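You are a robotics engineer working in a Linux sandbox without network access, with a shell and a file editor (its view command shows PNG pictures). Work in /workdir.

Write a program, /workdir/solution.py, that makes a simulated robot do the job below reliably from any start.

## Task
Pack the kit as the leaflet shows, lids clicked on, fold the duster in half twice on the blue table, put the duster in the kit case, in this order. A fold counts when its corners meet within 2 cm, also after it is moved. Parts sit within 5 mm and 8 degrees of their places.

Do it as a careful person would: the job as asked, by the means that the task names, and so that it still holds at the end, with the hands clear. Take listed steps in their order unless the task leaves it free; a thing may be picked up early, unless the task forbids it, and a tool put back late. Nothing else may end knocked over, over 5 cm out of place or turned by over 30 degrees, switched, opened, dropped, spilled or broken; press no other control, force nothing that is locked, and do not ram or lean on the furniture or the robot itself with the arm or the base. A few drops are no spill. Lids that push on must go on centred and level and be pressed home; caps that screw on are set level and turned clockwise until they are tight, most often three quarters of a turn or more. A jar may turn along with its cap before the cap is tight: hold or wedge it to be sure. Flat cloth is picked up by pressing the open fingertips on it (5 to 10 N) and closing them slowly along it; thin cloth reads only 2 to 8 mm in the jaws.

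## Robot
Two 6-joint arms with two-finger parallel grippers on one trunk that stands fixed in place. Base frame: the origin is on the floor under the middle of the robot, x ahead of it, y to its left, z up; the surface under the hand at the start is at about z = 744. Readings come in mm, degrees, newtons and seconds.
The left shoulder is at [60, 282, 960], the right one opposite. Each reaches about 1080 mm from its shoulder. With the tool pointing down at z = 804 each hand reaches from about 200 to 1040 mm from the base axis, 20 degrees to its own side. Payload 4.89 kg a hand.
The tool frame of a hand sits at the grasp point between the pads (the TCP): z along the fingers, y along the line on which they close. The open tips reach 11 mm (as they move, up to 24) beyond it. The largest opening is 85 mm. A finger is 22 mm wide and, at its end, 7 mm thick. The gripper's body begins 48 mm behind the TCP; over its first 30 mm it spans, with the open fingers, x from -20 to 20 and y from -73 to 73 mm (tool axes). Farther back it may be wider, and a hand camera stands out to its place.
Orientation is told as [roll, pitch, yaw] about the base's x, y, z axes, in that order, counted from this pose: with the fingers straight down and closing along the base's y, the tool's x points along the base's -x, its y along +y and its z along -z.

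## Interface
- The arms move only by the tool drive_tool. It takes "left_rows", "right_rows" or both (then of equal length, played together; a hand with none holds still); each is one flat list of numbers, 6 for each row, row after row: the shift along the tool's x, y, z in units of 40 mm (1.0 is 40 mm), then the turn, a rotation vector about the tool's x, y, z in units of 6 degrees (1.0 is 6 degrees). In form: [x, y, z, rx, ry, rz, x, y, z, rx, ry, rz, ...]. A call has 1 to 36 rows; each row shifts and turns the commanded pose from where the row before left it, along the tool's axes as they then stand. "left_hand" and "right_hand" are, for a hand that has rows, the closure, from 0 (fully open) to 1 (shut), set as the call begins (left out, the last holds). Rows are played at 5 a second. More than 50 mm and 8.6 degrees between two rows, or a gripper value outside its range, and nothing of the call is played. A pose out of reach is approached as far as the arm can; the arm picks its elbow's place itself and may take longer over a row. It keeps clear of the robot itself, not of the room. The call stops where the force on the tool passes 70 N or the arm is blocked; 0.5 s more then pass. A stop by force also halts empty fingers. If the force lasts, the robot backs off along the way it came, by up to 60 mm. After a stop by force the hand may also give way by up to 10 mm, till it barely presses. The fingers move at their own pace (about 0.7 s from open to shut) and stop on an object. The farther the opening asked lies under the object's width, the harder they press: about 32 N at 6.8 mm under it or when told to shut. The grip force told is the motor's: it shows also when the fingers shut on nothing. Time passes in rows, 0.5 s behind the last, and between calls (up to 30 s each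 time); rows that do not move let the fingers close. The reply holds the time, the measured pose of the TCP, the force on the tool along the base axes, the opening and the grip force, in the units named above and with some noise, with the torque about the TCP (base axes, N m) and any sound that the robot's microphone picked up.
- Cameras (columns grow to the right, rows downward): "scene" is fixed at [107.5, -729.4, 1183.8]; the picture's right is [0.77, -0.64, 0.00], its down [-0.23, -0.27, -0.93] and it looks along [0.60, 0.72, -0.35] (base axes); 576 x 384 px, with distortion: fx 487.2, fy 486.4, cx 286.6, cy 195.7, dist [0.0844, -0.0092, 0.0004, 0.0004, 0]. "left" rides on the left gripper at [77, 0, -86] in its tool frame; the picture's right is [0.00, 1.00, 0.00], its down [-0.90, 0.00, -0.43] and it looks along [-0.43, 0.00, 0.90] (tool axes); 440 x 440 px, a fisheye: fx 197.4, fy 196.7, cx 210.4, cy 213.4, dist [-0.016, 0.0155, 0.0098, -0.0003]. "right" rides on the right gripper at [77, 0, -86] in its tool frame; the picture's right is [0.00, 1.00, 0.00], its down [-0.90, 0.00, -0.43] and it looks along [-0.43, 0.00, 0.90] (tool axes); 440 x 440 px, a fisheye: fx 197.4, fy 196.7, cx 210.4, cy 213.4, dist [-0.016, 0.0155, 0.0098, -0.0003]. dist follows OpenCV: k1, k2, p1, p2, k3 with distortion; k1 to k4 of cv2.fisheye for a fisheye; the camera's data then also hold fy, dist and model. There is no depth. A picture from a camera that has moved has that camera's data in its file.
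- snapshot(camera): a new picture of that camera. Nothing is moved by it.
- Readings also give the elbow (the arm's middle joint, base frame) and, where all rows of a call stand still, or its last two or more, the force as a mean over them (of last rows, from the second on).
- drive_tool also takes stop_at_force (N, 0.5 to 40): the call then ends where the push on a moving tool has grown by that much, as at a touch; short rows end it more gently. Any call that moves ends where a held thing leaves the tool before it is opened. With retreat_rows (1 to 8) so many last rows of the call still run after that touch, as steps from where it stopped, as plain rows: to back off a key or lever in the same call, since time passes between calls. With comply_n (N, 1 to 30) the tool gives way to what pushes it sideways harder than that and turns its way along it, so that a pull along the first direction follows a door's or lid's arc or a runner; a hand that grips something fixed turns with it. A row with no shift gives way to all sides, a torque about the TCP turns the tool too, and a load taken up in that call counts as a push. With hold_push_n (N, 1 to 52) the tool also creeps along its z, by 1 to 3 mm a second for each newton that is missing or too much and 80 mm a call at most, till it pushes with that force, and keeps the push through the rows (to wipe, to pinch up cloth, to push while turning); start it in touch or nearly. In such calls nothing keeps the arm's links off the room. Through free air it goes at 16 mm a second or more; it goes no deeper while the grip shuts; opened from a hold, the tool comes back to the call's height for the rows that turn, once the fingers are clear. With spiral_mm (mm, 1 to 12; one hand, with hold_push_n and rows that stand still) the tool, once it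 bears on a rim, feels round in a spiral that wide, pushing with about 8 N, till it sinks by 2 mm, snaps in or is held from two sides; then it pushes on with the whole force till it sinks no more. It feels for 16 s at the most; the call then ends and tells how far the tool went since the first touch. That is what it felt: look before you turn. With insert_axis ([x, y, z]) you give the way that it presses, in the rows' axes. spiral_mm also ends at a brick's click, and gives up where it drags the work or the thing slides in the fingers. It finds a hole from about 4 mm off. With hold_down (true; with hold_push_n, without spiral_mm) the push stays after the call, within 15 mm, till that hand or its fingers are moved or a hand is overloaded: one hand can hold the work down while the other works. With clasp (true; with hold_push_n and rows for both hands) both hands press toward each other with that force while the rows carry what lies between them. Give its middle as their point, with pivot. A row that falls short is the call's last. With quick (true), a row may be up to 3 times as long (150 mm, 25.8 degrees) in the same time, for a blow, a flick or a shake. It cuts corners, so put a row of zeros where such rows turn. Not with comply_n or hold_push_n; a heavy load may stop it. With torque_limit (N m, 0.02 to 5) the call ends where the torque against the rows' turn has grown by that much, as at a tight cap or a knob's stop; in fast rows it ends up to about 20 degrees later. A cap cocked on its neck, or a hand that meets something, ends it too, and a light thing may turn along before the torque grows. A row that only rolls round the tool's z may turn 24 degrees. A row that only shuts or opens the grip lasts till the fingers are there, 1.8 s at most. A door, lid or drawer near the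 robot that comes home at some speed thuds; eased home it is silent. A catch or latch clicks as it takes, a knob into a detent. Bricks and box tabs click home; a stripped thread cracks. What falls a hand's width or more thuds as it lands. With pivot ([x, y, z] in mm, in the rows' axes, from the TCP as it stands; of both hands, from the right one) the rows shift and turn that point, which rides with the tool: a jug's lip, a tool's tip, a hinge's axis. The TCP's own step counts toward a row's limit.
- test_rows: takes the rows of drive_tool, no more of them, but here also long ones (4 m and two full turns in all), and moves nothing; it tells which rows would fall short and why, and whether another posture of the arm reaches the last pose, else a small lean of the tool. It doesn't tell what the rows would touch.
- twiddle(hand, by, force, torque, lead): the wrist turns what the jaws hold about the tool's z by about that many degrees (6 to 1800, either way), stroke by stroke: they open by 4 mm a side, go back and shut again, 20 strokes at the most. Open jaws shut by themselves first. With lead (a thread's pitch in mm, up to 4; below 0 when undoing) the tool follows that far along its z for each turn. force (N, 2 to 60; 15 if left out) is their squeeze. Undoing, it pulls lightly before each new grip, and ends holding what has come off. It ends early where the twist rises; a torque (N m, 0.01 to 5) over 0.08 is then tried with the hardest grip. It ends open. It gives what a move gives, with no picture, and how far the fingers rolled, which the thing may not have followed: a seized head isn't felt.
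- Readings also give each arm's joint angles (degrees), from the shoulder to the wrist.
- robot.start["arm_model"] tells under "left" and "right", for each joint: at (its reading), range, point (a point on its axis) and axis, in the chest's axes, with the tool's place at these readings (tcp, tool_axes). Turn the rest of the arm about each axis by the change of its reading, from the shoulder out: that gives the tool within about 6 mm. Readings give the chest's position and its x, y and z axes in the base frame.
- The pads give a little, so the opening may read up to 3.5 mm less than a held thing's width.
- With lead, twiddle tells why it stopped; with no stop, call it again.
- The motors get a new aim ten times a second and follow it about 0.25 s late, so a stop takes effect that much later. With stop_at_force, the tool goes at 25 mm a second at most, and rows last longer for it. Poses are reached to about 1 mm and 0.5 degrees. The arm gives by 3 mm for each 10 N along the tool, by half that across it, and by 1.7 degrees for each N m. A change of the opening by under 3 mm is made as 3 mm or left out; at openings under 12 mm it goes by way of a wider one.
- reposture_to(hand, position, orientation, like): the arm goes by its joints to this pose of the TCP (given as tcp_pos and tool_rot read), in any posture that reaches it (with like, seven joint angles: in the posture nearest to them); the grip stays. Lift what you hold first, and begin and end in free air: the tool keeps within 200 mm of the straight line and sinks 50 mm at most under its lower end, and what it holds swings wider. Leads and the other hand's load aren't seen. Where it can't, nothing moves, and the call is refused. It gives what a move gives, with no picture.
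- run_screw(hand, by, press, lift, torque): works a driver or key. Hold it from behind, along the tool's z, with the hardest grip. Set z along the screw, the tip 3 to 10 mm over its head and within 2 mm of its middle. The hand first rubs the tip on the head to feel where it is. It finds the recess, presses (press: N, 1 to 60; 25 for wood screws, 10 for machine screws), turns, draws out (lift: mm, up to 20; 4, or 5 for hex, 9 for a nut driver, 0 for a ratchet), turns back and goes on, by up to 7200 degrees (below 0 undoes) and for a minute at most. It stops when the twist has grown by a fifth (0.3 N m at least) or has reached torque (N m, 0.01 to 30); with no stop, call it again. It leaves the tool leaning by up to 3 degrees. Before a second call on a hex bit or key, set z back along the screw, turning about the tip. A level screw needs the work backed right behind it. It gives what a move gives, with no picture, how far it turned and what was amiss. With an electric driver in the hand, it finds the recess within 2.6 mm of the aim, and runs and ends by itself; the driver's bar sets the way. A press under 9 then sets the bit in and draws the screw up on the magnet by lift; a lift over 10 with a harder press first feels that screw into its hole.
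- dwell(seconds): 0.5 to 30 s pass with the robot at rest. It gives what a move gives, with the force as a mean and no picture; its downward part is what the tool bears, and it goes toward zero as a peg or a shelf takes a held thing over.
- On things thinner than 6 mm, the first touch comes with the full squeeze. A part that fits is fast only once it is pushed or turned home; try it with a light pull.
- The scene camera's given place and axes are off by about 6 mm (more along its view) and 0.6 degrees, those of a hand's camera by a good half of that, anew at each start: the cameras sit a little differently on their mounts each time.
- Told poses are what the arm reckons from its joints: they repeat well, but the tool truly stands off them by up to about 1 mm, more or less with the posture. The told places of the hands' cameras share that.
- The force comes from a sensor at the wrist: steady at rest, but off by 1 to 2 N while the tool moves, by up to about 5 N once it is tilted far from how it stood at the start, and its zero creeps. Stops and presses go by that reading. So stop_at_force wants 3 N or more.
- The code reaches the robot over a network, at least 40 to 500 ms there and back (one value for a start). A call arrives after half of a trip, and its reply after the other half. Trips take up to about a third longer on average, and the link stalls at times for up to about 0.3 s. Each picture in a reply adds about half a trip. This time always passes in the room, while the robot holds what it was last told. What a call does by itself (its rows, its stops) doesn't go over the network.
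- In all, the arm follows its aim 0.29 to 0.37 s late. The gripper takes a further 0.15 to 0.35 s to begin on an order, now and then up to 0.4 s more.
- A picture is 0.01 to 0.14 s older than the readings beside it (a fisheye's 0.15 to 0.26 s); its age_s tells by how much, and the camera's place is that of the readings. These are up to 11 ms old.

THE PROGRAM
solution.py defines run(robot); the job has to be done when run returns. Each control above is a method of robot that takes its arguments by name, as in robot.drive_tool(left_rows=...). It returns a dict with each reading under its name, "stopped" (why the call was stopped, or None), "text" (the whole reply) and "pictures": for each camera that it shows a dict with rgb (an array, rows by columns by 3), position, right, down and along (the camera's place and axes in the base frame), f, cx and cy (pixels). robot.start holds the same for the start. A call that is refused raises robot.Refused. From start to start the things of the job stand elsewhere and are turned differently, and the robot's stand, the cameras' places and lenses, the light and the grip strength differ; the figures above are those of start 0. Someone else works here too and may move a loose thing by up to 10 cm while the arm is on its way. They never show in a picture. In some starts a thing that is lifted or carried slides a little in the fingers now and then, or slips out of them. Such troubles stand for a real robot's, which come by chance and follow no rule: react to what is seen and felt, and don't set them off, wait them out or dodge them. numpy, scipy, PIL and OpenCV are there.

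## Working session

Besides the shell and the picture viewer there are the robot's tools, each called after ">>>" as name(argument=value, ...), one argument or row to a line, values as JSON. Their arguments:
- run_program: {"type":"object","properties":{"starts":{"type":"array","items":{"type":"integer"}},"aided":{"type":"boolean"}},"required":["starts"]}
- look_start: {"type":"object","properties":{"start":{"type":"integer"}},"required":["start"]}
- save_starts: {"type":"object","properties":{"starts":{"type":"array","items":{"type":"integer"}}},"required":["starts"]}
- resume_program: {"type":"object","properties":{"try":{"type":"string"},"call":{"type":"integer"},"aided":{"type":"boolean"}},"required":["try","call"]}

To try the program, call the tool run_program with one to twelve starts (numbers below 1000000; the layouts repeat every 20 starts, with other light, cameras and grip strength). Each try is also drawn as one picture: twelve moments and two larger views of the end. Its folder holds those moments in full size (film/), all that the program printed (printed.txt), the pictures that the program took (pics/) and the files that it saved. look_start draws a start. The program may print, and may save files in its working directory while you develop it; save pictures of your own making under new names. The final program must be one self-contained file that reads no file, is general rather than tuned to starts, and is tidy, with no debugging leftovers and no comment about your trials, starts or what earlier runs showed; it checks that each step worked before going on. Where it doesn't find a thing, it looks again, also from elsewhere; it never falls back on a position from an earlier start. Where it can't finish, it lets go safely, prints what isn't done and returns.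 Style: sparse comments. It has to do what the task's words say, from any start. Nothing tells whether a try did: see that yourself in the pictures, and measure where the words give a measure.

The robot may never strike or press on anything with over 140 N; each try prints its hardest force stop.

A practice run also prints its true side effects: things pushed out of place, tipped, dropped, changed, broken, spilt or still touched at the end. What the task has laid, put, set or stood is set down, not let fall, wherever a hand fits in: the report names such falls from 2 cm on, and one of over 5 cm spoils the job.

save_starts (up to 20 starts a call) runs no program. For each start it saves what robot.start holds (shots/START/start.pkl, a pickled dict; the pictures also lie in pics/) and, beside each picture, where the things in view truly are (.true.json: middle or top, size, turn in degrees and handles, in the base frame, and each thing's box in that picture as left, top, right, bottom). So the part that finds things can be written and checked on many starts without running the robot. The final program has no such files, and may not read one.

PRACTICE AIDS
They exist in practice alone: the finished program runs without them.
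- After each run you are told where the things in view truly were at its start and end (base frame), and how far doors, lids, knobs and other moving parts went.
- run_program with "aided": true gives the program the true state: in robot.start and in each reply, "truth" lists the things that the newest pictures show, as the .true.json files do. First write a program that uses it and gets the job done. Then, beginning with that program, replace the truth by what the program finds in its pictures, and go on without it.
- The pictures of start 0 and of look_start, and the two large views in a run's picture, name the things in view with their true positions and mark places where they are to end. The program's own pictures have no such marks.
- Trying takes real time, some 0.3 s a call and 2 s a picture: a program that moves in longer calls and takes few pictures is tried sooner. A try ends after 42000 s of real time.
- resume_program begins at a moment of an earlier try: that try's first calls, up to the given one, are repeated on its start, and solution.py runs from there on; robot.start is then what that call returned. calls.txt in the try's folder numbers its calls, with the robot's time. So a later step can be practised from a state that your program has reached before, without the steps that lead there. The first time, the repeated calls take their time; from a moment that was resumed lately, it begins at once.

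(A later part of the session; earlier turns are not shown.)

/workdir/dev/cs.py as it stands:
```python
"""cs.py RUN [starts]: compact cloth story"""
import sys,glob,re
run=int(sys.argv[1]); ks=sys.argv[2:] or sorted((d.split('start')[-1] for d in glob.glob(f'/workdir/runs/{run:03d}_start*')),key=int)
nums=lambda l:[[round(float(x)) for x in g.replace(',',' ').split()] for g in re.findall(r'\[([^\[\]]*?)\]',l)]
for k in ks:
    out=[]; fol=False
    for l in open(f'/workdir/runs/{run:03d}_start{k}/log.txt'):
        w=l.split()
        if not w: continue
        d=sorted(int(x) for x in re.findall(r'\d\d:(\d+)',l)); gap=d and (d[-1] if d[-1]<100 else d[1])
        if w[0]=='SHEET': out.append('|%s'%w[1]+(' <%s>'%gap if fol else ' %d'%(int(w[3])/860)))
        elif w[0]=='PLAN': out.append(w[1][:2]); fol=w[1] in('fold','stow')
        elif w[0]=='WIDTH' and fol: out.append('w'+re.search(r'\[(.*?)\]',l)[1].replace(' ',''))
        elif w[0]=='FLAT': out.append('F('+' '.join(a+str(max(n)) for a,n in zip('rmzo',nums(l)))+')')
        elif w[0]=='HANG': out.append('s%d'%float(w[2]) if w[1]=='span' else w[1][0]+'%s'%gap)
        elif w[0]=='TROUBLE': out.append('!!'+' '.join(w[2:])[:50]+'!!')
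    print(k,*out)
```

```bash
cd /workdir; python3 dev/cs.py 57; cat runs/057*/printed.txt
```

```text
86 !!jar stopped in row 12 (right hand): the held thing!! !!stopped in row 5 (right hand): the held thing left!! !!the bottle does not go in!! |0 24 dr |1 49 sp s144 |2 68 sp s162 |3 76 sp s261 |4 100 F(r3 m3 z3 o2) fo w2.4,2.4 h11 |5 <6> fo w3.1,4.5 h20 |6 <7> |7 <13> st w4.9 c13 u13 l15 |8 <11>
87 |0 24 dr |1 51 sp s-111 |2 78 sp s259 |3 100 F(r8 m4 z8 o4) |4 100 F(r8 m4 z8 o4) fo w2.3,2.9 h14 |5 <8> fo w3.2,2.0 !!the fingers missed the duster, or a layer of it!! |6 <11> fo w3.2,3.5 h49 |7 <28> dr |8 28 sp s107 |9 29 sp s-103 |10 29 dr |11 36 sp s244 |12 61 sp s-254 |13 66 sp s206 |14 100 F(r22 m13 z16 o27) |15 100 F(r22 m13 z16 o28) sp s254 |16 100 F(r24 m15 z16 o28) |17 100 F(r23 m15 z16 o25) sp s259 |18 100 F(r17 m14 z15 o25) |19 101 F(r22 m11 z20 o18) fo w2.3,2.3 h28 |20 <7> fo w3.5,2.0 !!the fingers missed the duster, or a layer of it!! |21 <15> fo w3.2,3.2 !!the fingers missed the duster, or a layer of it!!
88 !!the brush has been moved!! |0 24 dr |1 54 sp s127 |2 49 sp s248 |3 91 sp s223 |4 88 sp s238 |5 85 sp s-219 |6 95 sp s259 |7 101 F(r22 m5 z18 o5) |8 101 F(r19 m4 z16 o4) fo w2.6,2.6 h5 |9 <3> fo w2.9,2.6 !!the fingers missed the duster, or a layer of it!! |10 <10> fo w4.5,2.9 !!the fingers missed the duster, or a layer of it!! |11 <10> fo w3.2,3.2 !!the fingers missed the duster, or a layer of it!! |12 <5> fo w3.2,4.5 h45 |13 <58> dr |14 36 sp s122 |15 59 sp s-199 |16 96 F(r27 m29 z22 o71) |17 98 F(r22 m19 z19 o42) sp s260 |18 100 F(r8 m5 z10 o3) fo w2.6,2.6 h15 |19 <3> fo w4.5,2.6 !!the fingers missed the duster, or a layer of it!! |20 <15> fo w4.5,3.5 h42 |21 <25>
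89 !!the bottle does not go in!! !!stopped in row 17 (right hand): the held thing lef!! |0 29 dr |1 50 sp s120 |2 55 sp s-170 |3 89 sp s261 |4 98 sp s-259 |5 100 F(r9 m3 z8 o4) |6 100 F(r8 m3 z8 o4) fo w2.4,2.4 h20 |7 <5> fo w3.1,3.6 h17 |8 <13> |9 <15> st w4.3 c16 u15 l15 |10 <11>
90 !!jar stopped in row 9 (right hand): the held thing !! !!jar the brown jar is not where it was!! |0 25 dr |1 45 sp s117 |2 53 sp s-196 |3 96 F(r17 m24 z14 o58) |4 97 F(r18 m33 z13 o69) sp s259 |5 100 F(r9 m3 z8 o2) |6 101 F(r8 m2 z8 o3) fo w2.0,2.3 h31 |7 <2> fo w4.0,2.3 !!the fingers missed the duster, or a layer of it!! |8 <2> fo w3.2,2.9 !!the fingers missed the duster, or a layer of it!! |9 <17> fo w4.0,2.9 !!the fingers missed the duster, or a layer of it!! |10 <20> fo w2.9,3.2 h30 |11 <33> |12 <32> st w4.4 c34 u7 l96 |13 <9> dr |14 21 sp s114 |15 32 sp s-253 |16 60 sp s253 |17 95 sp s-257 |18 98 sp s-259 |19 99 F(r18 m8 z6 o11) |20 99 sp s-254 |21 99 F(r20 m14 z7 o25)
91 |0 31 dr |1 53 sp s253 |2 77 sp s-262 |3 100 F(r3 m3 z3 o2) fo w2.4,2.4 h17 |4 <5> fo w3.6,1.9 !!the fingers missed the duster, or a layer of it!! |5 <10> fo w3.6,3.1 !!the fingers missed the duster, or a layer of it!! |6 <23> fo w3.1,4.0 h31 |7 <15> |8 <16> st w4.3 c14 u14 l12 |9 <13>
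92 !!stopped in row 17 (right hand): the held thing lef!! !!the cap is not where it was!! |0 23 dr |1 48 sp s-206 |2 76 sp s257 |3 99 F(r5 m7 z3 o5) fo w2.5,2.8 h26 |4 <6> fo w3.5,4.0 h19 |5 <12> |6 <12> st w4.0 c15 u14 l12 |7 <7>
94 !!jar stopped in row 7 (right hand): the held thing !! |0 21 dr |1 46 sp s239 |2 100 F(r29 m8 z22 o10) |3 101 F(r19 m3 z15 o4) fo w2.3,2.3 h18 |4 <10> fo w2.3,2.3 !!the fingers missed the duster, or a layer of it!! |5 <11> fo w2.3,2.9 !!the fingers missed the duster, or a layer of it!! |6 <15> fo w3.6,5.2 h55 |7 <63> dr |8 46 sp s-252 |9 45 sp s92 |10 49 dr |11 51 sp s-260 |12 62 sp s224 |13 79 sp s245 |14 82 sp s206 |15 98 F(r27 m17 z23 o18) |16 100 F(r28 m11 z22 o14) fo w2.9,2.3 h33 |17 <7> fo w2.9,2.1 !!the fingers missed the duster, or a layer of it!! |18 <11> fo w4.4,2.3 !!the fingers missed the duster, or a layer of it!! |19 <20> fo w3.1,8.1 h40 |20 <30> dr |21 23 sp s113
96 !!stopped in row 10 (right hand): the held thing lef!! |0 29 dr |1 33 sp s259 |2 49 sp s-139 |3 74 sp s254 |4 99 F(r3 m6 z3 o3) fo w2.4,2.4 h7 |5 <6> fo w3.2,2.0 !!the fingers missed the duster, or a layer of it!! |6 <27> fo w3.6,2.8 !!the fingers missed the duster, or a layer of it!! |7 <46> fo w3.2,2.4 !!the fingers missed the duster, or a layer of it!! |8 <41> fo w2.8,3.2 h27 |9 <47> dr |10 45 sp s-257 |11 96 sp s254 |12 95 sp s-249 |13 99 F(r4 m6 z3 o3) fo w2.4,2.4 h8 |14 <5> fo w1.6,2.0 !!the fingers missed the duster, or a layer of it!! |15 <6> fo w3.2,3.2 !!the fingers missed the duster, or a layer of it!! |16 <5> dr |17 47 sp s124 |18 56 sp s-241 |19 97 F(r6 m34 z4 o64) |20 97 F(r9 m37 z4 o74) sp s254 |21 99 F(r6 m5 z4 o2) fo w2.8,2.4 h13
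102 |0 23 dr |1 58 sp s129 |2 62 sp s228 |3 89 sp s246 |4 100 F(r5 m6 z3 o4) fo w2.5,2.8 h8 |5 <4> fo w3.9,2.5 !!the fingers missed the duster, or a layer of it!! |6 <9> fo w3.1,3.9 h33 |7 <16> |8 <17> st w4.8 c17 u16 l18 |9 <19>
103 !!lid the brown lid is not where it was!! |0 26 dr |1 54 sp s253 |2 80 sp s257 |3 89 sp s233 |4 97 sp s257 |5 101 F(r1 m5 z1 o4) fo w3.0,2.2 h6 |6 <3> fo w4.1,4.4 h14 |7 <17> |8 <17> st w5.2 c19 u18 l11 |9 <8>
121 !!jar the brown jar is not where it was!! |0 27 dr |1 46 sp s131 |2 59 sp s151 |3 71 sp s261 |4 100 F(r0 m5 z3 o3) fo w2.0,2.3 h24 |5 <13> fo w3.3,5.6 h18 |6 <11> |7 <11> |8 <12> |9 <12> |10 <13> |11 <13> |12 <13> st w4.0 c9 u9 l14 |13 <16>
Done: the kit is packed and the folded duster lies in the case.
Done: the kit is packed and the folded duster lies in the case.
Done: the kit is packed and the folded duster lies in the case.
Done: the kit is packed and the folded duster lies in the case.
Not done: duster (the duster is not folded and in the case).
Not done: duster (the duster is not folded and in the case).
Done: the kit is packed and the folded duster lies in the case.
Not done: duster (the duster is not folded and in the case).
Done: the kit is packed and the folded duster lies in the case.
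Done: the kit is packed and the folded duster lies in the case.
Not done: duster (the duster is not folded and in the case).
Not done: duster (the duster is not folded and in the case).
```

```bash
cd /workdir && wc -l dev/src/*
```

```text
  117 dev/src/1_base.py
  247 dev/src/2_vision.py
  177 dev/src/3_motion.py
  184 dev/src/4_room.py
  230 dev/src/5_pack.py
  616 dev/src/6_cloth.py
   98 dev/src/8_dbg.py
   40 dev/src/9_run.py
 1709 total
```

```bash
cd /workdir && cat dev/src/6_cloth.py | head -420
```

```text
PLEAT, CREASE = 42, 38  # openings that gather the cloth, to spread it and to fold it
OVERHANG = 33  # of the folded duster's corner over the table's edge, where a finger gets under it
STEPS = 22
Sheet = namedtuple("Sheet", "outline middle area")  # the outline runs anticlockwise, a point every 2 mm


def sheet_from(contour):
    closed = np.vstack([contour, contour[:1]])
    arc = vec(0, np.cumsum(norm(np.diff(closed, axis=0))))
    outline = np.stack([np.interp(np.arange(0, arc[-1], 2), arc, column) for column in closed.T], 1)
    moments, area = cv2.moments(outline.astype(np.float32)), cv2.contourArea(outline.astype(np.float32), True)
    return Sheet(outline[::1 if area > 0 else -1], vec(moments["m10"], moments["m01"]) / moments["m00"], abs(area))


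def corner_angles(outline, reach):
    ahead, behind = (np.roll(outline, k * reach // 2, 0) - outline for k in (-1, 1))
    return (bearing(behind) - bearing(ahead)) % 360


def squareness(outline):
    """How much each point of an outline looks like one of the cloth's own corners, from 0 to 1."""
    return np.mean([ramp(abs(corner_angles(outline, reach) - 90 - 120 / reach), 12 + 240 / reach, 4)
                    for reach in (12, 20, 32, 50, 80)], 0)


def straight_sides(outline, away):
    """Stretches of an outline that may be edges of the cloth: (merit, first, last), the best one first.

    Those that face the robot count less, as the cloth cannot be drawn over the table's edge by them."""
    count, corners, sides = len(outline), squareness(outline), []
    peaks = (corners == ndimage.maximum_filter1d(corners, 15, mode="wrap")) & (corners > 0.1)
    ends = np.flatnonzero(peaks | (np.arange(count) % 6 == 0))
    for first, last in itertools.permutations(ends, 2):
        chord, steps = outline[last] - outline[first], (last - first) % count
        if 135 < norm(chord) < 330 and steps < 0.7 * norm(chord):
            inset = (outline[(first + np.arange(steps)) % count] - outline[first]) @ left_of(unit(chord))
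            merit = corners[first] + corners[last] + norm(chord) / 200 - abs(inset).mean() / 12 + inset.min() / 25
            sides.append((merit - 0.6 * (left_of(unit(chord)) @ away > 0.42), first, last))
    return sorted(sides, reverse=True)


def four_sides(outline):
    """Lines through an outline's four sides: the corners where they meet and the share of each that is there."""
    box = cv2.boxPoints(cv2.minAreaRect(outline.astype(np.float32))).astype(float)
    box = box[np.argsort(bearing(box - box.mean(0)))]
    normals, offsets, shares = [], [], []
    for a, b in zip(box, np.roll(box, -1, 0)):
        along, inset = (outline - a) @ unit(b - a), (outline - a) @ left_of(unit(b - a))
        near = (inset < 35) & (along > 10) & (along < norm(b - a) - 10)
        terms = np.stack([1 - along / norm(b - a), along / norm(b - a)], 1)[near]
        lines = grid((-6, -6), (24, 24), 1).reshape(-1, 2)
        line = lines[np.exp(-((lines @ terms.T - inset[near]) / 3) ** 2).sum(1).argmax()]
        on = abs(terms @ line - inset[near]) < 4
        line = np.linalg.lstsq(terms[on], inset[near][on])[0]
        a, b = np.array([a, b]) + line[:, None] * left_of(unit(b - a))
        normals.append(left_of(unit(b - a)))
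        offsets.append(normals[-1] @ a)
        shares.append(2 * on.sum() / (norm(b - a) - 20))
    corners = [np.linalg.solve([normals[i - 1], normals[i]], [offsets[i - 1], offsets[i]]) for i in range(4)]
    return np.array(corners), vec(shares)


def side_lengths(corners):
    return norm(np.roll(corners, -1, 0) - corners)


def crease(tips, first):
    """The line that mirrors the side from tips[first] on, and the one opposite, onto themselves: point and direction."""
    a, b, c, d = np.roll(tips - tips.mean(0), -first, 0) @ (1, 1j)
    return tips.mean(0), toward(np.angle(a * b + c * d, deg=True) / 2)


def splay_for(span):
    """How far two hands with their fingertips this far apart have to lean away from each other."""
    return max(215 - span, 0) / 9.3


def level_reach(hand, pose):
    """The pose, pitched as far as the arm needs it to while both fingertips stay level; None if too far."""
    for pitch in sorted(range(-28, 29, 4), key=abs):
        pitched = pose + vec(0, 0, 0, 0, pitch * toward(pose[3]))
        if norm(pitched[4:]) < 31 and stretch_of(hand, pitched) < FULL_STRETCH - 2:
            return pitched if abs(pose[3] - heading(hand, pose)) < 160 else None
    return None


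def under(hand, xy, z, ahead, width, tilt=40.0, roll=0.0):
    """The pose whose lower fingertip is at this place, with the fingers leaning ahead."""
    cos, sin = toward(tilt)
    tip = vec(xy, z) + vec(sin * ahead, -cos) * tip_gain(width) + vec(cos * ahead, sin) * width / 2
    pose = vec(tip, wrap(bearing(ahead) - 90 * SIDE[hand], heading(hand, xy)), tilt * ahead)
    return pose_of(tip, frame(pose)[1] @ spin(0, -roll, 0), pose[3])


class Folder:
    """Spreads the duster, folds it and lays it in the case."""

    def __init__(self, room):
        self.room, self.rig = room, room.rig
        self.middle = room.cells[room.yellow].mean(0) if room.yellow.any() else room.on_table(300, 0)
        room.yellow[:] = False
        self.things = room.obstacles() + UP * room.z
        self.across = bearing(left_of(room.inward))
        self.held_line = self.length = None
        self.areas, self.smoothed, self.grips = [], False, 0
        side, kit = -SIDE[room.packer], self.things[room.gap_to_case(self.things) == 0]
        clear = side * room.table_coordinates(kit)[:, 1] + np.where(kit[:, 2] < room.z + 70, 180, 250)
        self.lane = side * max(clear.max(), side * room.table_coordinates(vec(room.front[0] + 200, 0))[1])
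        depth, sideways = room.table_coordinates(self.things).T
        self.margin = np.clip(min(380 - distance(room.packer, room.on_table(0, self.lane)) / 2,
                                  depth[abs(sideways - self.lane) < 170].min(initial=room.depth) - 420), 0, 50)

    def place(self, depth, sideways=0.0):
        return self.room.on_table(self.margin + depth, self.lane + sideways)

    def holds(self, hand):
        return 0.6 < self.rig.width(hand) < 16

    def gap_to_things(self, hand, pose):
        balls = arm_balls(hand, pose)
        return (cdist(balls[:, :3], self.things).min(1) - balls[:, 3]).min()

    def aside(self, hand, xy):
        """A waiting pose that leaves the other hand room to work here."""
        y = SIDE[hand] * np.clip(SIDE[hand] * xy[1] + 440, 100, 800)
        return vec(max(xy[0] - 130, 380), y, self.room.z + 220, 0, 0, 0)

    def trace_cloth(self, view):
        room = self.room
        points = at_height(grid(self.middle - 285, self.middle + 285, 1.5), room.z + 2)
        inside = room.gap_to_case(points) == 0
        points[..., 2] += inside * (TRAY_FLOOR + 3)
        row = (room.gap_to_case(points) < 15) & (abs(room.case_coordinates(points)[..., 1] / room.size - ROW) < 45)
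        seen = view.sees(points)
        depth = room.table_coordinates(points)[..., 0]
        free = seen & (depth > -60) & ~(row & (view.colour("brown", points) > 0.3))
        yellow = largest(ndimage.binary_opening((view.colour("yellow", points) > 0.35) & free & (depth > 2), iterations=2))
        if yellow.sum() < 2000:
            return None, False
        blue = pixels(cv2.GaussianBlur(view.blue, (0, 0), 0.6), view.project(points))
        around, beyond = ndimage.binary_dilation(yellow, iterations=12) & ~yellow, free & (depth <= 2)
        cloth = free & ~beyond & (2 * blue < np.median(blue[yellow]) + np.quantile(blue[around], 0.6))
        if beyond.any():
            cloth |= beyond & (2 * blue < np.median(blue[yellow]) + np.quantile(blue[beyond], 0.3))
        cloth = ndimage.binary_propagation(yellow & cloth, mask=ndimage.binary_opening(cloth))
        border = max(cv2.findContours(cloth.astype(np.uint8), cv2.RETR_EXTERNAL, cv2.CHAIN_APPROX_NONE)[0], key=len)[:, 0]
        contour = ndimage.gaussian_filter1d(points[border[:, 1], border[:, 0], :2], 0.9, axis=0, mode="wrap")
        return sheet_from(contour), not (cloth & ~ndimage.binary_erosion(seen, iterations=2)).any()

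    def look(self, height):
        """The duster's outline from above."""
        room, rig, sheet = self.room, self.rig, None
        for attempt in range(4):
            options = []
            for hand, turn in itertools.product(HANDS, range(-140, 141, 20)):
                yaw = heading(hand, self.middle) + turn
                pose = vec(self.middle + 55 * toward(yaw), room.z + height + 40 * attempt, yaw, 0, 0)
                options.append((max(stretch_of(hand, pose), FULL_STRETCH) + 40 * (hand != room.packer)
                                + 99 * (elbow_room(hand, pose) < 0) + abs(yaw - rig.pose(hand)[3]) / 20, hand, pose))
            _, hand, pose = min(options, key=lambda o: o[0])
            rig.travel({hand: pose, OTHER[hand]: self.aside(OTHER[hand], pose)}, grip=85, rest=1)
            view = rig.view(hand)
            sheet, whole = self.trace_cloth(view)
            dbg_sheet(self, view, sheet, whole)  #D
            if sheet:
                self.middle = sheet.middle
            else:
                yellow = largest(mean_seen(mosaic(room.overview(attempt), "yellow", at_height(room.cells, room.z))) > 0.4)
                self.middle = room.cells[yellow].mean(0) if yellow.any() else self.middle
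            if whole:
                break
        if not sheet:
            raise Trouble("the duster is not in view")
        return sheet

    def curls(self, corners):
        """How far each corner falls short of its place and how high it stands, from a picture from either side."""
        room, rig, juts = self.room, self.rig, []
        out, left = unit(corners - self.middle), left_of(room.inward)
        rig.travel({hand: vec(self.middle + 58 * room.inward + 135 * SIDE[hand] * left, room.z + 150,
                              bearing(room.inward), -20 * SIDE[hand] * left) for hand in HANDS}, rest=1)
        for hand in HANDS:
            sheet, _ = self.trace_cloth(rig.view(hand))
            tag("second", middle=self.middle); dbg("whole", _)  #D
            if not sheet:
                raise Trouble("the duster is not in view")
            juts.append((sheet.outline @ out.T).max(0) - (four_sides(sheet.outline)[0] @ out.T).max(0))
        near, far = np.where(out @ left > 0, juts, juts[::-1])
        return -near, 1.5 * (far - near) + 2

    def moved(self, poses, xy, height, turn=0.0, tilt=0.0, wider=0.0):
        """The poses of the hands, moved as one; tilt points the fingers away from the robot."""
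        middle = np.mean([p[:2] for p in poses.values()], 0)
        swing = spin(-tilt * left_of(self.room.inward), 0) @ spin(0, 0, turn)
        arms = {hand: spin(0, 0, turn)[:2, :2] @ (p[:2] - middle) for hand, p in poses.items()}
        return {hand: pose_of(vec(xy + arms[hand] + unit(arms[hand]) * wider / 2, self.room.z + height),
                              swing @ frame(p)[1], p[3] + turn) for hand, p in poses.items()}

    def go(self, stations, **options):
        return self.rig.move({hand: [s[hand] for s in stations] for hand in stations[0]}, **options)

    def carry(self, stations, **options):
        touched = self.go(stations, **options)
        if not all(self.holds(hand) for hand in stations[0]):
            raise Trouble("the duster slipped from the fingers")
        return touched

    def skew(self, poses):
        """The turn that brings the two hands side by side."""
        return wrap(self.across - bearing(poses["left"][:2] - poses["right"][:2]))

    def approach(self, poses):
        middle, turn = (poses["left"][:2] + poses["right"][:2]) / 2, self.skew(poses)
        wider = max(330 - 2 * norm(poses["left"][:2] - middle), 0)
        return [self.moved(poses, middle, 150 + 20 * t, turn * t, wider=wider * t) for t in (1, 0.67, 0.33, 0)]

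    def two_hand_grip(self, left, right):
        """Poses for a pinch at both points, closing across the line between them; None if there are none."""
        line, best, most = wrap(bearing(left - right), self.across), None, 0
        if abs(line - self.across) > 115:
            return None
        for more, flips in itertools.product((0, 6, 12), ((0, 0), (0, 180), (180, 0))):
            splay = (splay_for(norm(left - right)) + more) * toward(line)
            poses = {"left": level_reach("left", vec(left, self.room.z, line - 180 + flips[0], -splay)),
                     "right": level_reach("right", vec(right, self.room.z, line - flips[1], splay))}
            if any(p is None for p in poses.values()):
                continue
            for p in poses.values():
                p[:2] += 0.3 * p[4:]
            gap = min(gap_between_arms(poses), *[min(self.gap_to_things(*item), elbow_room(*item) + 15) for item in poses.items()])
            merit = min(gap, 30) + 20 - more - sum(flips) / 30
            if gap > 10 and merit > most and min(map(gap_between_arms, self.approach(poses))) > 5:
                best, most = poses, merit
        return best

    def touch(self, hand, pose):
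        """Goes down to the pose; gives the one at which the fingertips just touch there."""
        rig = self.rig
        rig.move({hand: pose + vec(0, 0, 12, 0, 0, 0)}, step=25, rest=2)
        rig.shift([hand], -22 * UP, step=2, stop_at_force=3)
        return rig.pose(hand) + vec(0, 0, 0.3 * np.clip(rig.force(hand)[2], 0, 8), 0, 0, 0)

    def press(self, poses, width, force):
        """Sets the fingertips on the cloth with this force; tells what the wrists then read."""
        rig, hands = self.rig, list(poses)
        rig.move({hand: p + vec(0, 0, 16 - tip_gain(width) + 0.2 * norm(p[4:]), 0, 0, 0) for hand, p in poses.items()},
                 step=25, rest=2)
        zero = {hand: np.clip(rig.force(hand)[2], -2, 2) for hand in hands}
        for hand in hands:
            rig.shift([hand], -45 * UP, step=2.5, stop_at_force=3)
        for _ in range(4):
            rig.stay(hands, 4, hold_push_n=force + max(zero.values()))
            if all(rig.force(hand)[2] - zero[hand] > force - 1.5 for hand in hands):
                break
        return force + max(zero.values())

    def pinch(self, poses, width, force=7, thickness=0, slowly=False):
        """Presses the open fingertips on the cloth and closes them along it; slowly, they take two layers alike."""
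        rig, hands = self.rig, list(poses)
        push = self.press(poses, width, force)
        for opening in range(width - 5, 12, -6) if slowly else ():
            rig.stay(hands, 2, grip=opening, hold_push_n=push)
        rig.stay(hands, 5, grip=0, hold_push_n=push)
        rig.shift(hands, UP * 14, step=7)
        dbg("WIDTH", [rig.width(hand) for hand in hands])  #D
        if not all(self.holds(hand) for hand in hands) or thickness and rig.width(self.room.packer) < thickness:
            self.unpinch(poses, width + 6, force)
            raise Trouble("the fingers missed the duster, or a layer of it")
        return {hand: rig.pose(hand) for hand in hands}

    def unpinch(self, poses, width, force=4, onward=None):
        """Opens the fingers while they press on the cloth, which pulls the pinched pleat flat."""
        rig, hands = self.rig, list(poses)
        push = self.press(poses, 0, force)
        for opening in np.linspace(0, width, 4)[1:]:
            rig.stay(hands, 3, grip=opening, hold_push_n=push)
        for stroke in () if onward is None else (-18, 52):
            rig.shift(hands, vec(stroke * onward, 0), step=6, hold_push_n=push)
        rig.shift(hands, 30 * UP, step=10)
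        rig.rise(hands, self.room.z + 150)

    def release(self, hands, width=30):
        rig = self.rig
        rig.stay(hands, 3, grip=width)
        rig.move({hand: rig.pose(hand) - vec(rig.tool(hand)[1][:, 2] * 28, 0, 0, 0) for hand in hands}, step=10)
        rig.rise(hands, self.room.z + 150)

    def draw_out(self, sheet):
        """Hangs the duster from its likeliest corner and lays it out before the robot."""
        room, options = self.room, []
        corners = squareness(sheet.outline) + ramp(corner_angles(sheet.outline, 20), 170, 90) / 3
        for i in np.flatnonzero(corners == ndimage.maximum_filter1d(corners, 15, mode="wrap")):
            tip = sheet.outline[i]
            inward = unit(np.take(sheet.outline, range(i - 15, i + 16), 0, mode="wrap").mean(0) - tip)
            for hand, askew in itertools.product(HANDS, (0, 30, -30)):
                yaw = wrap(bearing(inward) + 90 + askew, heading(hand, tip), 180)
                floor = np.interp(room.gap_to_case(tip + 35 * inward), (0, 30), (DECK * room.size, 0))
                pose = level_reach(hand, vec(tip + 35 * inward, room.z + floor, yaw, 0, 0))
                if pose is not None and room.table_coordinates(pose)[0] > 25:
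                    options.append((corners[i] + (tip - sheet.middle)[1] / 500 - abs(askew) / 200 - norm(pose[4:]) / 150
                                    - distance(hand, tip) / 5000 + min(self.gap_to_things(hand, pose), 10) / 10, hand, pose))
        if not options:
            raise Trouble("the duster is out of reach")
        _, hand, pose = max(options, key=lambda o: o[0])
        dbg_plan("draw", {hand: pose})  #D
        self.rig.travel({hand: pose + vec(0, 0, 130, 0, 0, 0), OTHER[hand]: self.aside(OTHER[hand], min(
            pose[:2], self.place(135, -SIDE[hand] * 150), key=lambda p: p[1] * SIDE[hand]))}, grip=PLEAT)
        self.pinch({hand: pose}, PLEAT)
        outer = np.sign(left_of(toward(pose[3])) @ (pose[:2] - sheet.middle)) * SIDE[hand]
        yaw = wrap(self.across - 90 * outer, heading(hand, self.place(135)))
        yaw = np.clip(yaw, *(heading(hand, self.place(135)) + vec(-140, 140)))
        way = [{hand: vec(self.place(135, 45 + sideways * SIDE[hand]), room.z + height, yaw, 0, 0)}
               for sideways, height in ((-190, 400), (-190, 370), (125, 55), (165, 18), (165, 0))]
        self.carry([{hand: pose + vec(0, 0, 200, 0, 0, 0)}, way[0]], step=30, rest=6)
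        self.carry(way[1:4], step=22)
        self.unpinch(way[4], PLEAT)
        self.middle, self.held_line = self.place(135, 45), None

    def spread(self, sheet):
        """Takes the likeliest edge in both hands, pulls it taut and lays the duster down behind it."""
        room, outline, tried = self.room, sheet.outline, []
        for merit, first, last in straight_sides(outline, room.inward):
            ends = outline[[first, last]]
            inward = left_of(unit(ends[1] - ends[0]))
            if len(tried) > 9:
                break
            if any(norm(ends - t).max() < 40 for t in tried):
                continue
            if self.held_line is not None and cdist(ends, self.held_line).min(1).max() < 45:
                continue
            tried.append(ends)
            points = []
            for along in (range(first + 8, first + 40), range(last - 8, last - 40, -1)):
                edge = np.take(outline, along, 0, mode="wrap")
                depths = [cv2.pointPolygonTest(outline.astype(np.float32), p, True) for p in edge + (PLEAT + 12) * inward]
                points.append(edge[np.minimum(depths, 8).argmax()] + (PLEAT / 2 + 10) * inward)
            usable = norm(points[0] - points[1]) > 95 and room.table_coordinates(np.array(points))[:, 0].min() > 28
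            poses = usable and (self.two_hand_grip(*points[::-1]) or self.two_hand_grip(*points))
            dbg("side", merit, ends.ravel(), bool(poses))  #D
            if poses:
                dbg_plan("spread", poses)  #D
                self.held_line = ends
                self.go(self.approach(poses), grip=PLEAT)
                self.lay_out(self.pinch(poses, PLEAT), toward(bearing(inward) + self.skew(poses)) @ room.inward > 0)
                return
        self.draw_out(sheet)

    def leaning(self, poses, xy, height, turn, lean):
        """The hands at a station, their fingers pointing back at the robot, more so where the arms need the room."""
        options = [self.moved(poses, xy, height, turn, -tilt) for tilt in range(lean, 41, 5)]
        return max(options, key=lambda option: min(0, *[elbow_room(*item) for item in option.items()]))

    def shake(self):
        steps = np.diff(vec(0, [40, -40] * 4, 25, -15, np.zeros(4)))[:, None] * vec(self.room.inward, 0) / 40
        self.rig.play({hand: np.c_[steps @ self.rig.tool(hand)[1], 0 * steps] for hand in HANDS}, quick=True)

    def lay_out(self, poses, toward_robot):
        """Pulls the held edge taut and lays the duster down behind it, over the table's edge if that is the way."""
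        middle, turn = (poses["left"][:2] + poses["right"][:2]) / 2, self.skew(poses)
        self.carry([self.moved(poses, middle + (self.place(190) - middle) * t, 80 + 250 * t ** 0.5, turn * t)
                    for t in np.linspace(0, 1, 6)], step=30)
        poses = {hand: vec(self.rig.pose(hand)[:3], wrap(self.across, poses[hand][3] + turn, 180), 0, 0) for hand in HANDS}
        span = norm(poses["left"][:2] - poses["right"][:2])
        if span < 252:
            self.carry([self.moved(poses, self.place(190), 330, wider=260 - span)], step=3, stop_at_force=3.5)
            span = norm(self.rig.pose("left")[:2] - self.rig.pose("right")[:2]) - 6
        for hand, pose in poses.items():
            outward = SIDE[hand] * toward(self.across)
            pose[:2], pose[4:] = outward * span / 2, -outward * splay_for(span)
        self.carry([self.moved(poses, self.place(190), 360)])
        self.shake()
        dbg_hang(self, "span", span * (1 - 2 * toward_robot))  #D
        if toward_robot:
            end, way = 82, [self.moved(poses, self.place(depth), height)
                            for depth, height in ((370, 330), (370, 280), (305, 230), (105, 48), (82, 18))]
        else:
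            end, way = 300, [self.leaning(poses, self.room.on_table(depth, self.lane), height, 0, 0)
                             for depth, height in ((-35, 350), (-35, 120), (50, 60), (self.margin + 285, 44),
                                                   (self.margin + 300, 18))]
        self.carry(way[:1], step=25, rest=4)
        self.carry(way[1:], step=20)
        onward = -1 if toward_robot else 1
        self.unpinch(self.moved(poses, self.place(end), 0), PLEAT, onward=onward * self.room.inward)
        self.held_line = np.linspace(self.place(end + 50 * onward, -170), self.place(end + 50 * onward, 170), 30)
        self.middle = self.place(190)

    def smooth(self, corners, curled):
        """Opens curled corners with a rising stroke and presses them down."""
        room, rig = self.room, self.rig
        for corner in corners[curled]:
            out = unit(corner - corners.mean(0))
            hand = min(HANDS, key=lambda h: abs(distance(h, corner) - 550))
            start = vec(corner - 60 * out, room.z, wrap(bearing(out), heading(hand, corner), 180), 0, 0)
            rig.travel({hand: start + vec(0, 0, 150, 0, 0, 0), OTHER[hand]: self.aside(OTHER[hand], corner)}, grip=0)
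            start = self.touch(hand, start)
            rig.move({hand: [start + vec(along * out, up, 0, 0, 0)
                             for along, up in ((0, 1), (15, 1), (42, 8), (52, 6), (56, 0))]}, step=4)
            rig.rise([hand], room.z + 150)

    def fold(self, poses, skew, end, width=CREASE, force=8, thickness=0):
        """Pinches the middle line so that the halves hang together, and draws them onto the table over its edge."""
        room = self.room
        if not poses:
            raise Trouble("the middle of the duster is out of reach")
        dbg_plan("fold", poses)  #D
        self.go(self.approach(poses), grip=width)
        poses = self.pinch(poses, width, force, thickness, slowly=True)
        middle = (poses["left"][:2] + poses["right"][:2]) / 2
        hang, turn, ahead = self.length / 2 - 18, self.skew(poses) + skew, toward(bearing(room.inward) + skew)
        inmost = room.table_coordinates(end)[0] + norm(poses["left"][:2] - middle) * abs(toward(skew)[1])
        edge = end - ahead * inmost / toward(skew)[0]
        self.carry([self.moved(poses, middle, hang + 40)], step=20)
        self.carry([self.leaning(poses, middle + (edge - 30 * ahead - middle) * t, hang + 40, turn * t, int(20 * t))
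                    for t in np.linspace(0.125, 1, 8)], step=25, rest=5)
        dbg_hang(self, "hang", hang)  #D
        self.carry([self.leaning(poses, base + along * ahead, height, turn, lean) for base, along, height, lean in (
            (edge, -30, hang - 40, 20), (edge, 20, hang - 45, 25), (edge, 70, 45, 35), (edge, 105, 28, 35),
            (end, -40, 18, 35), (end, -20, 14, 35))], step=12)
        self.release(HANDS, 20)
        self.middle, self.held_line = end - ahead * self.length / 4, None
```

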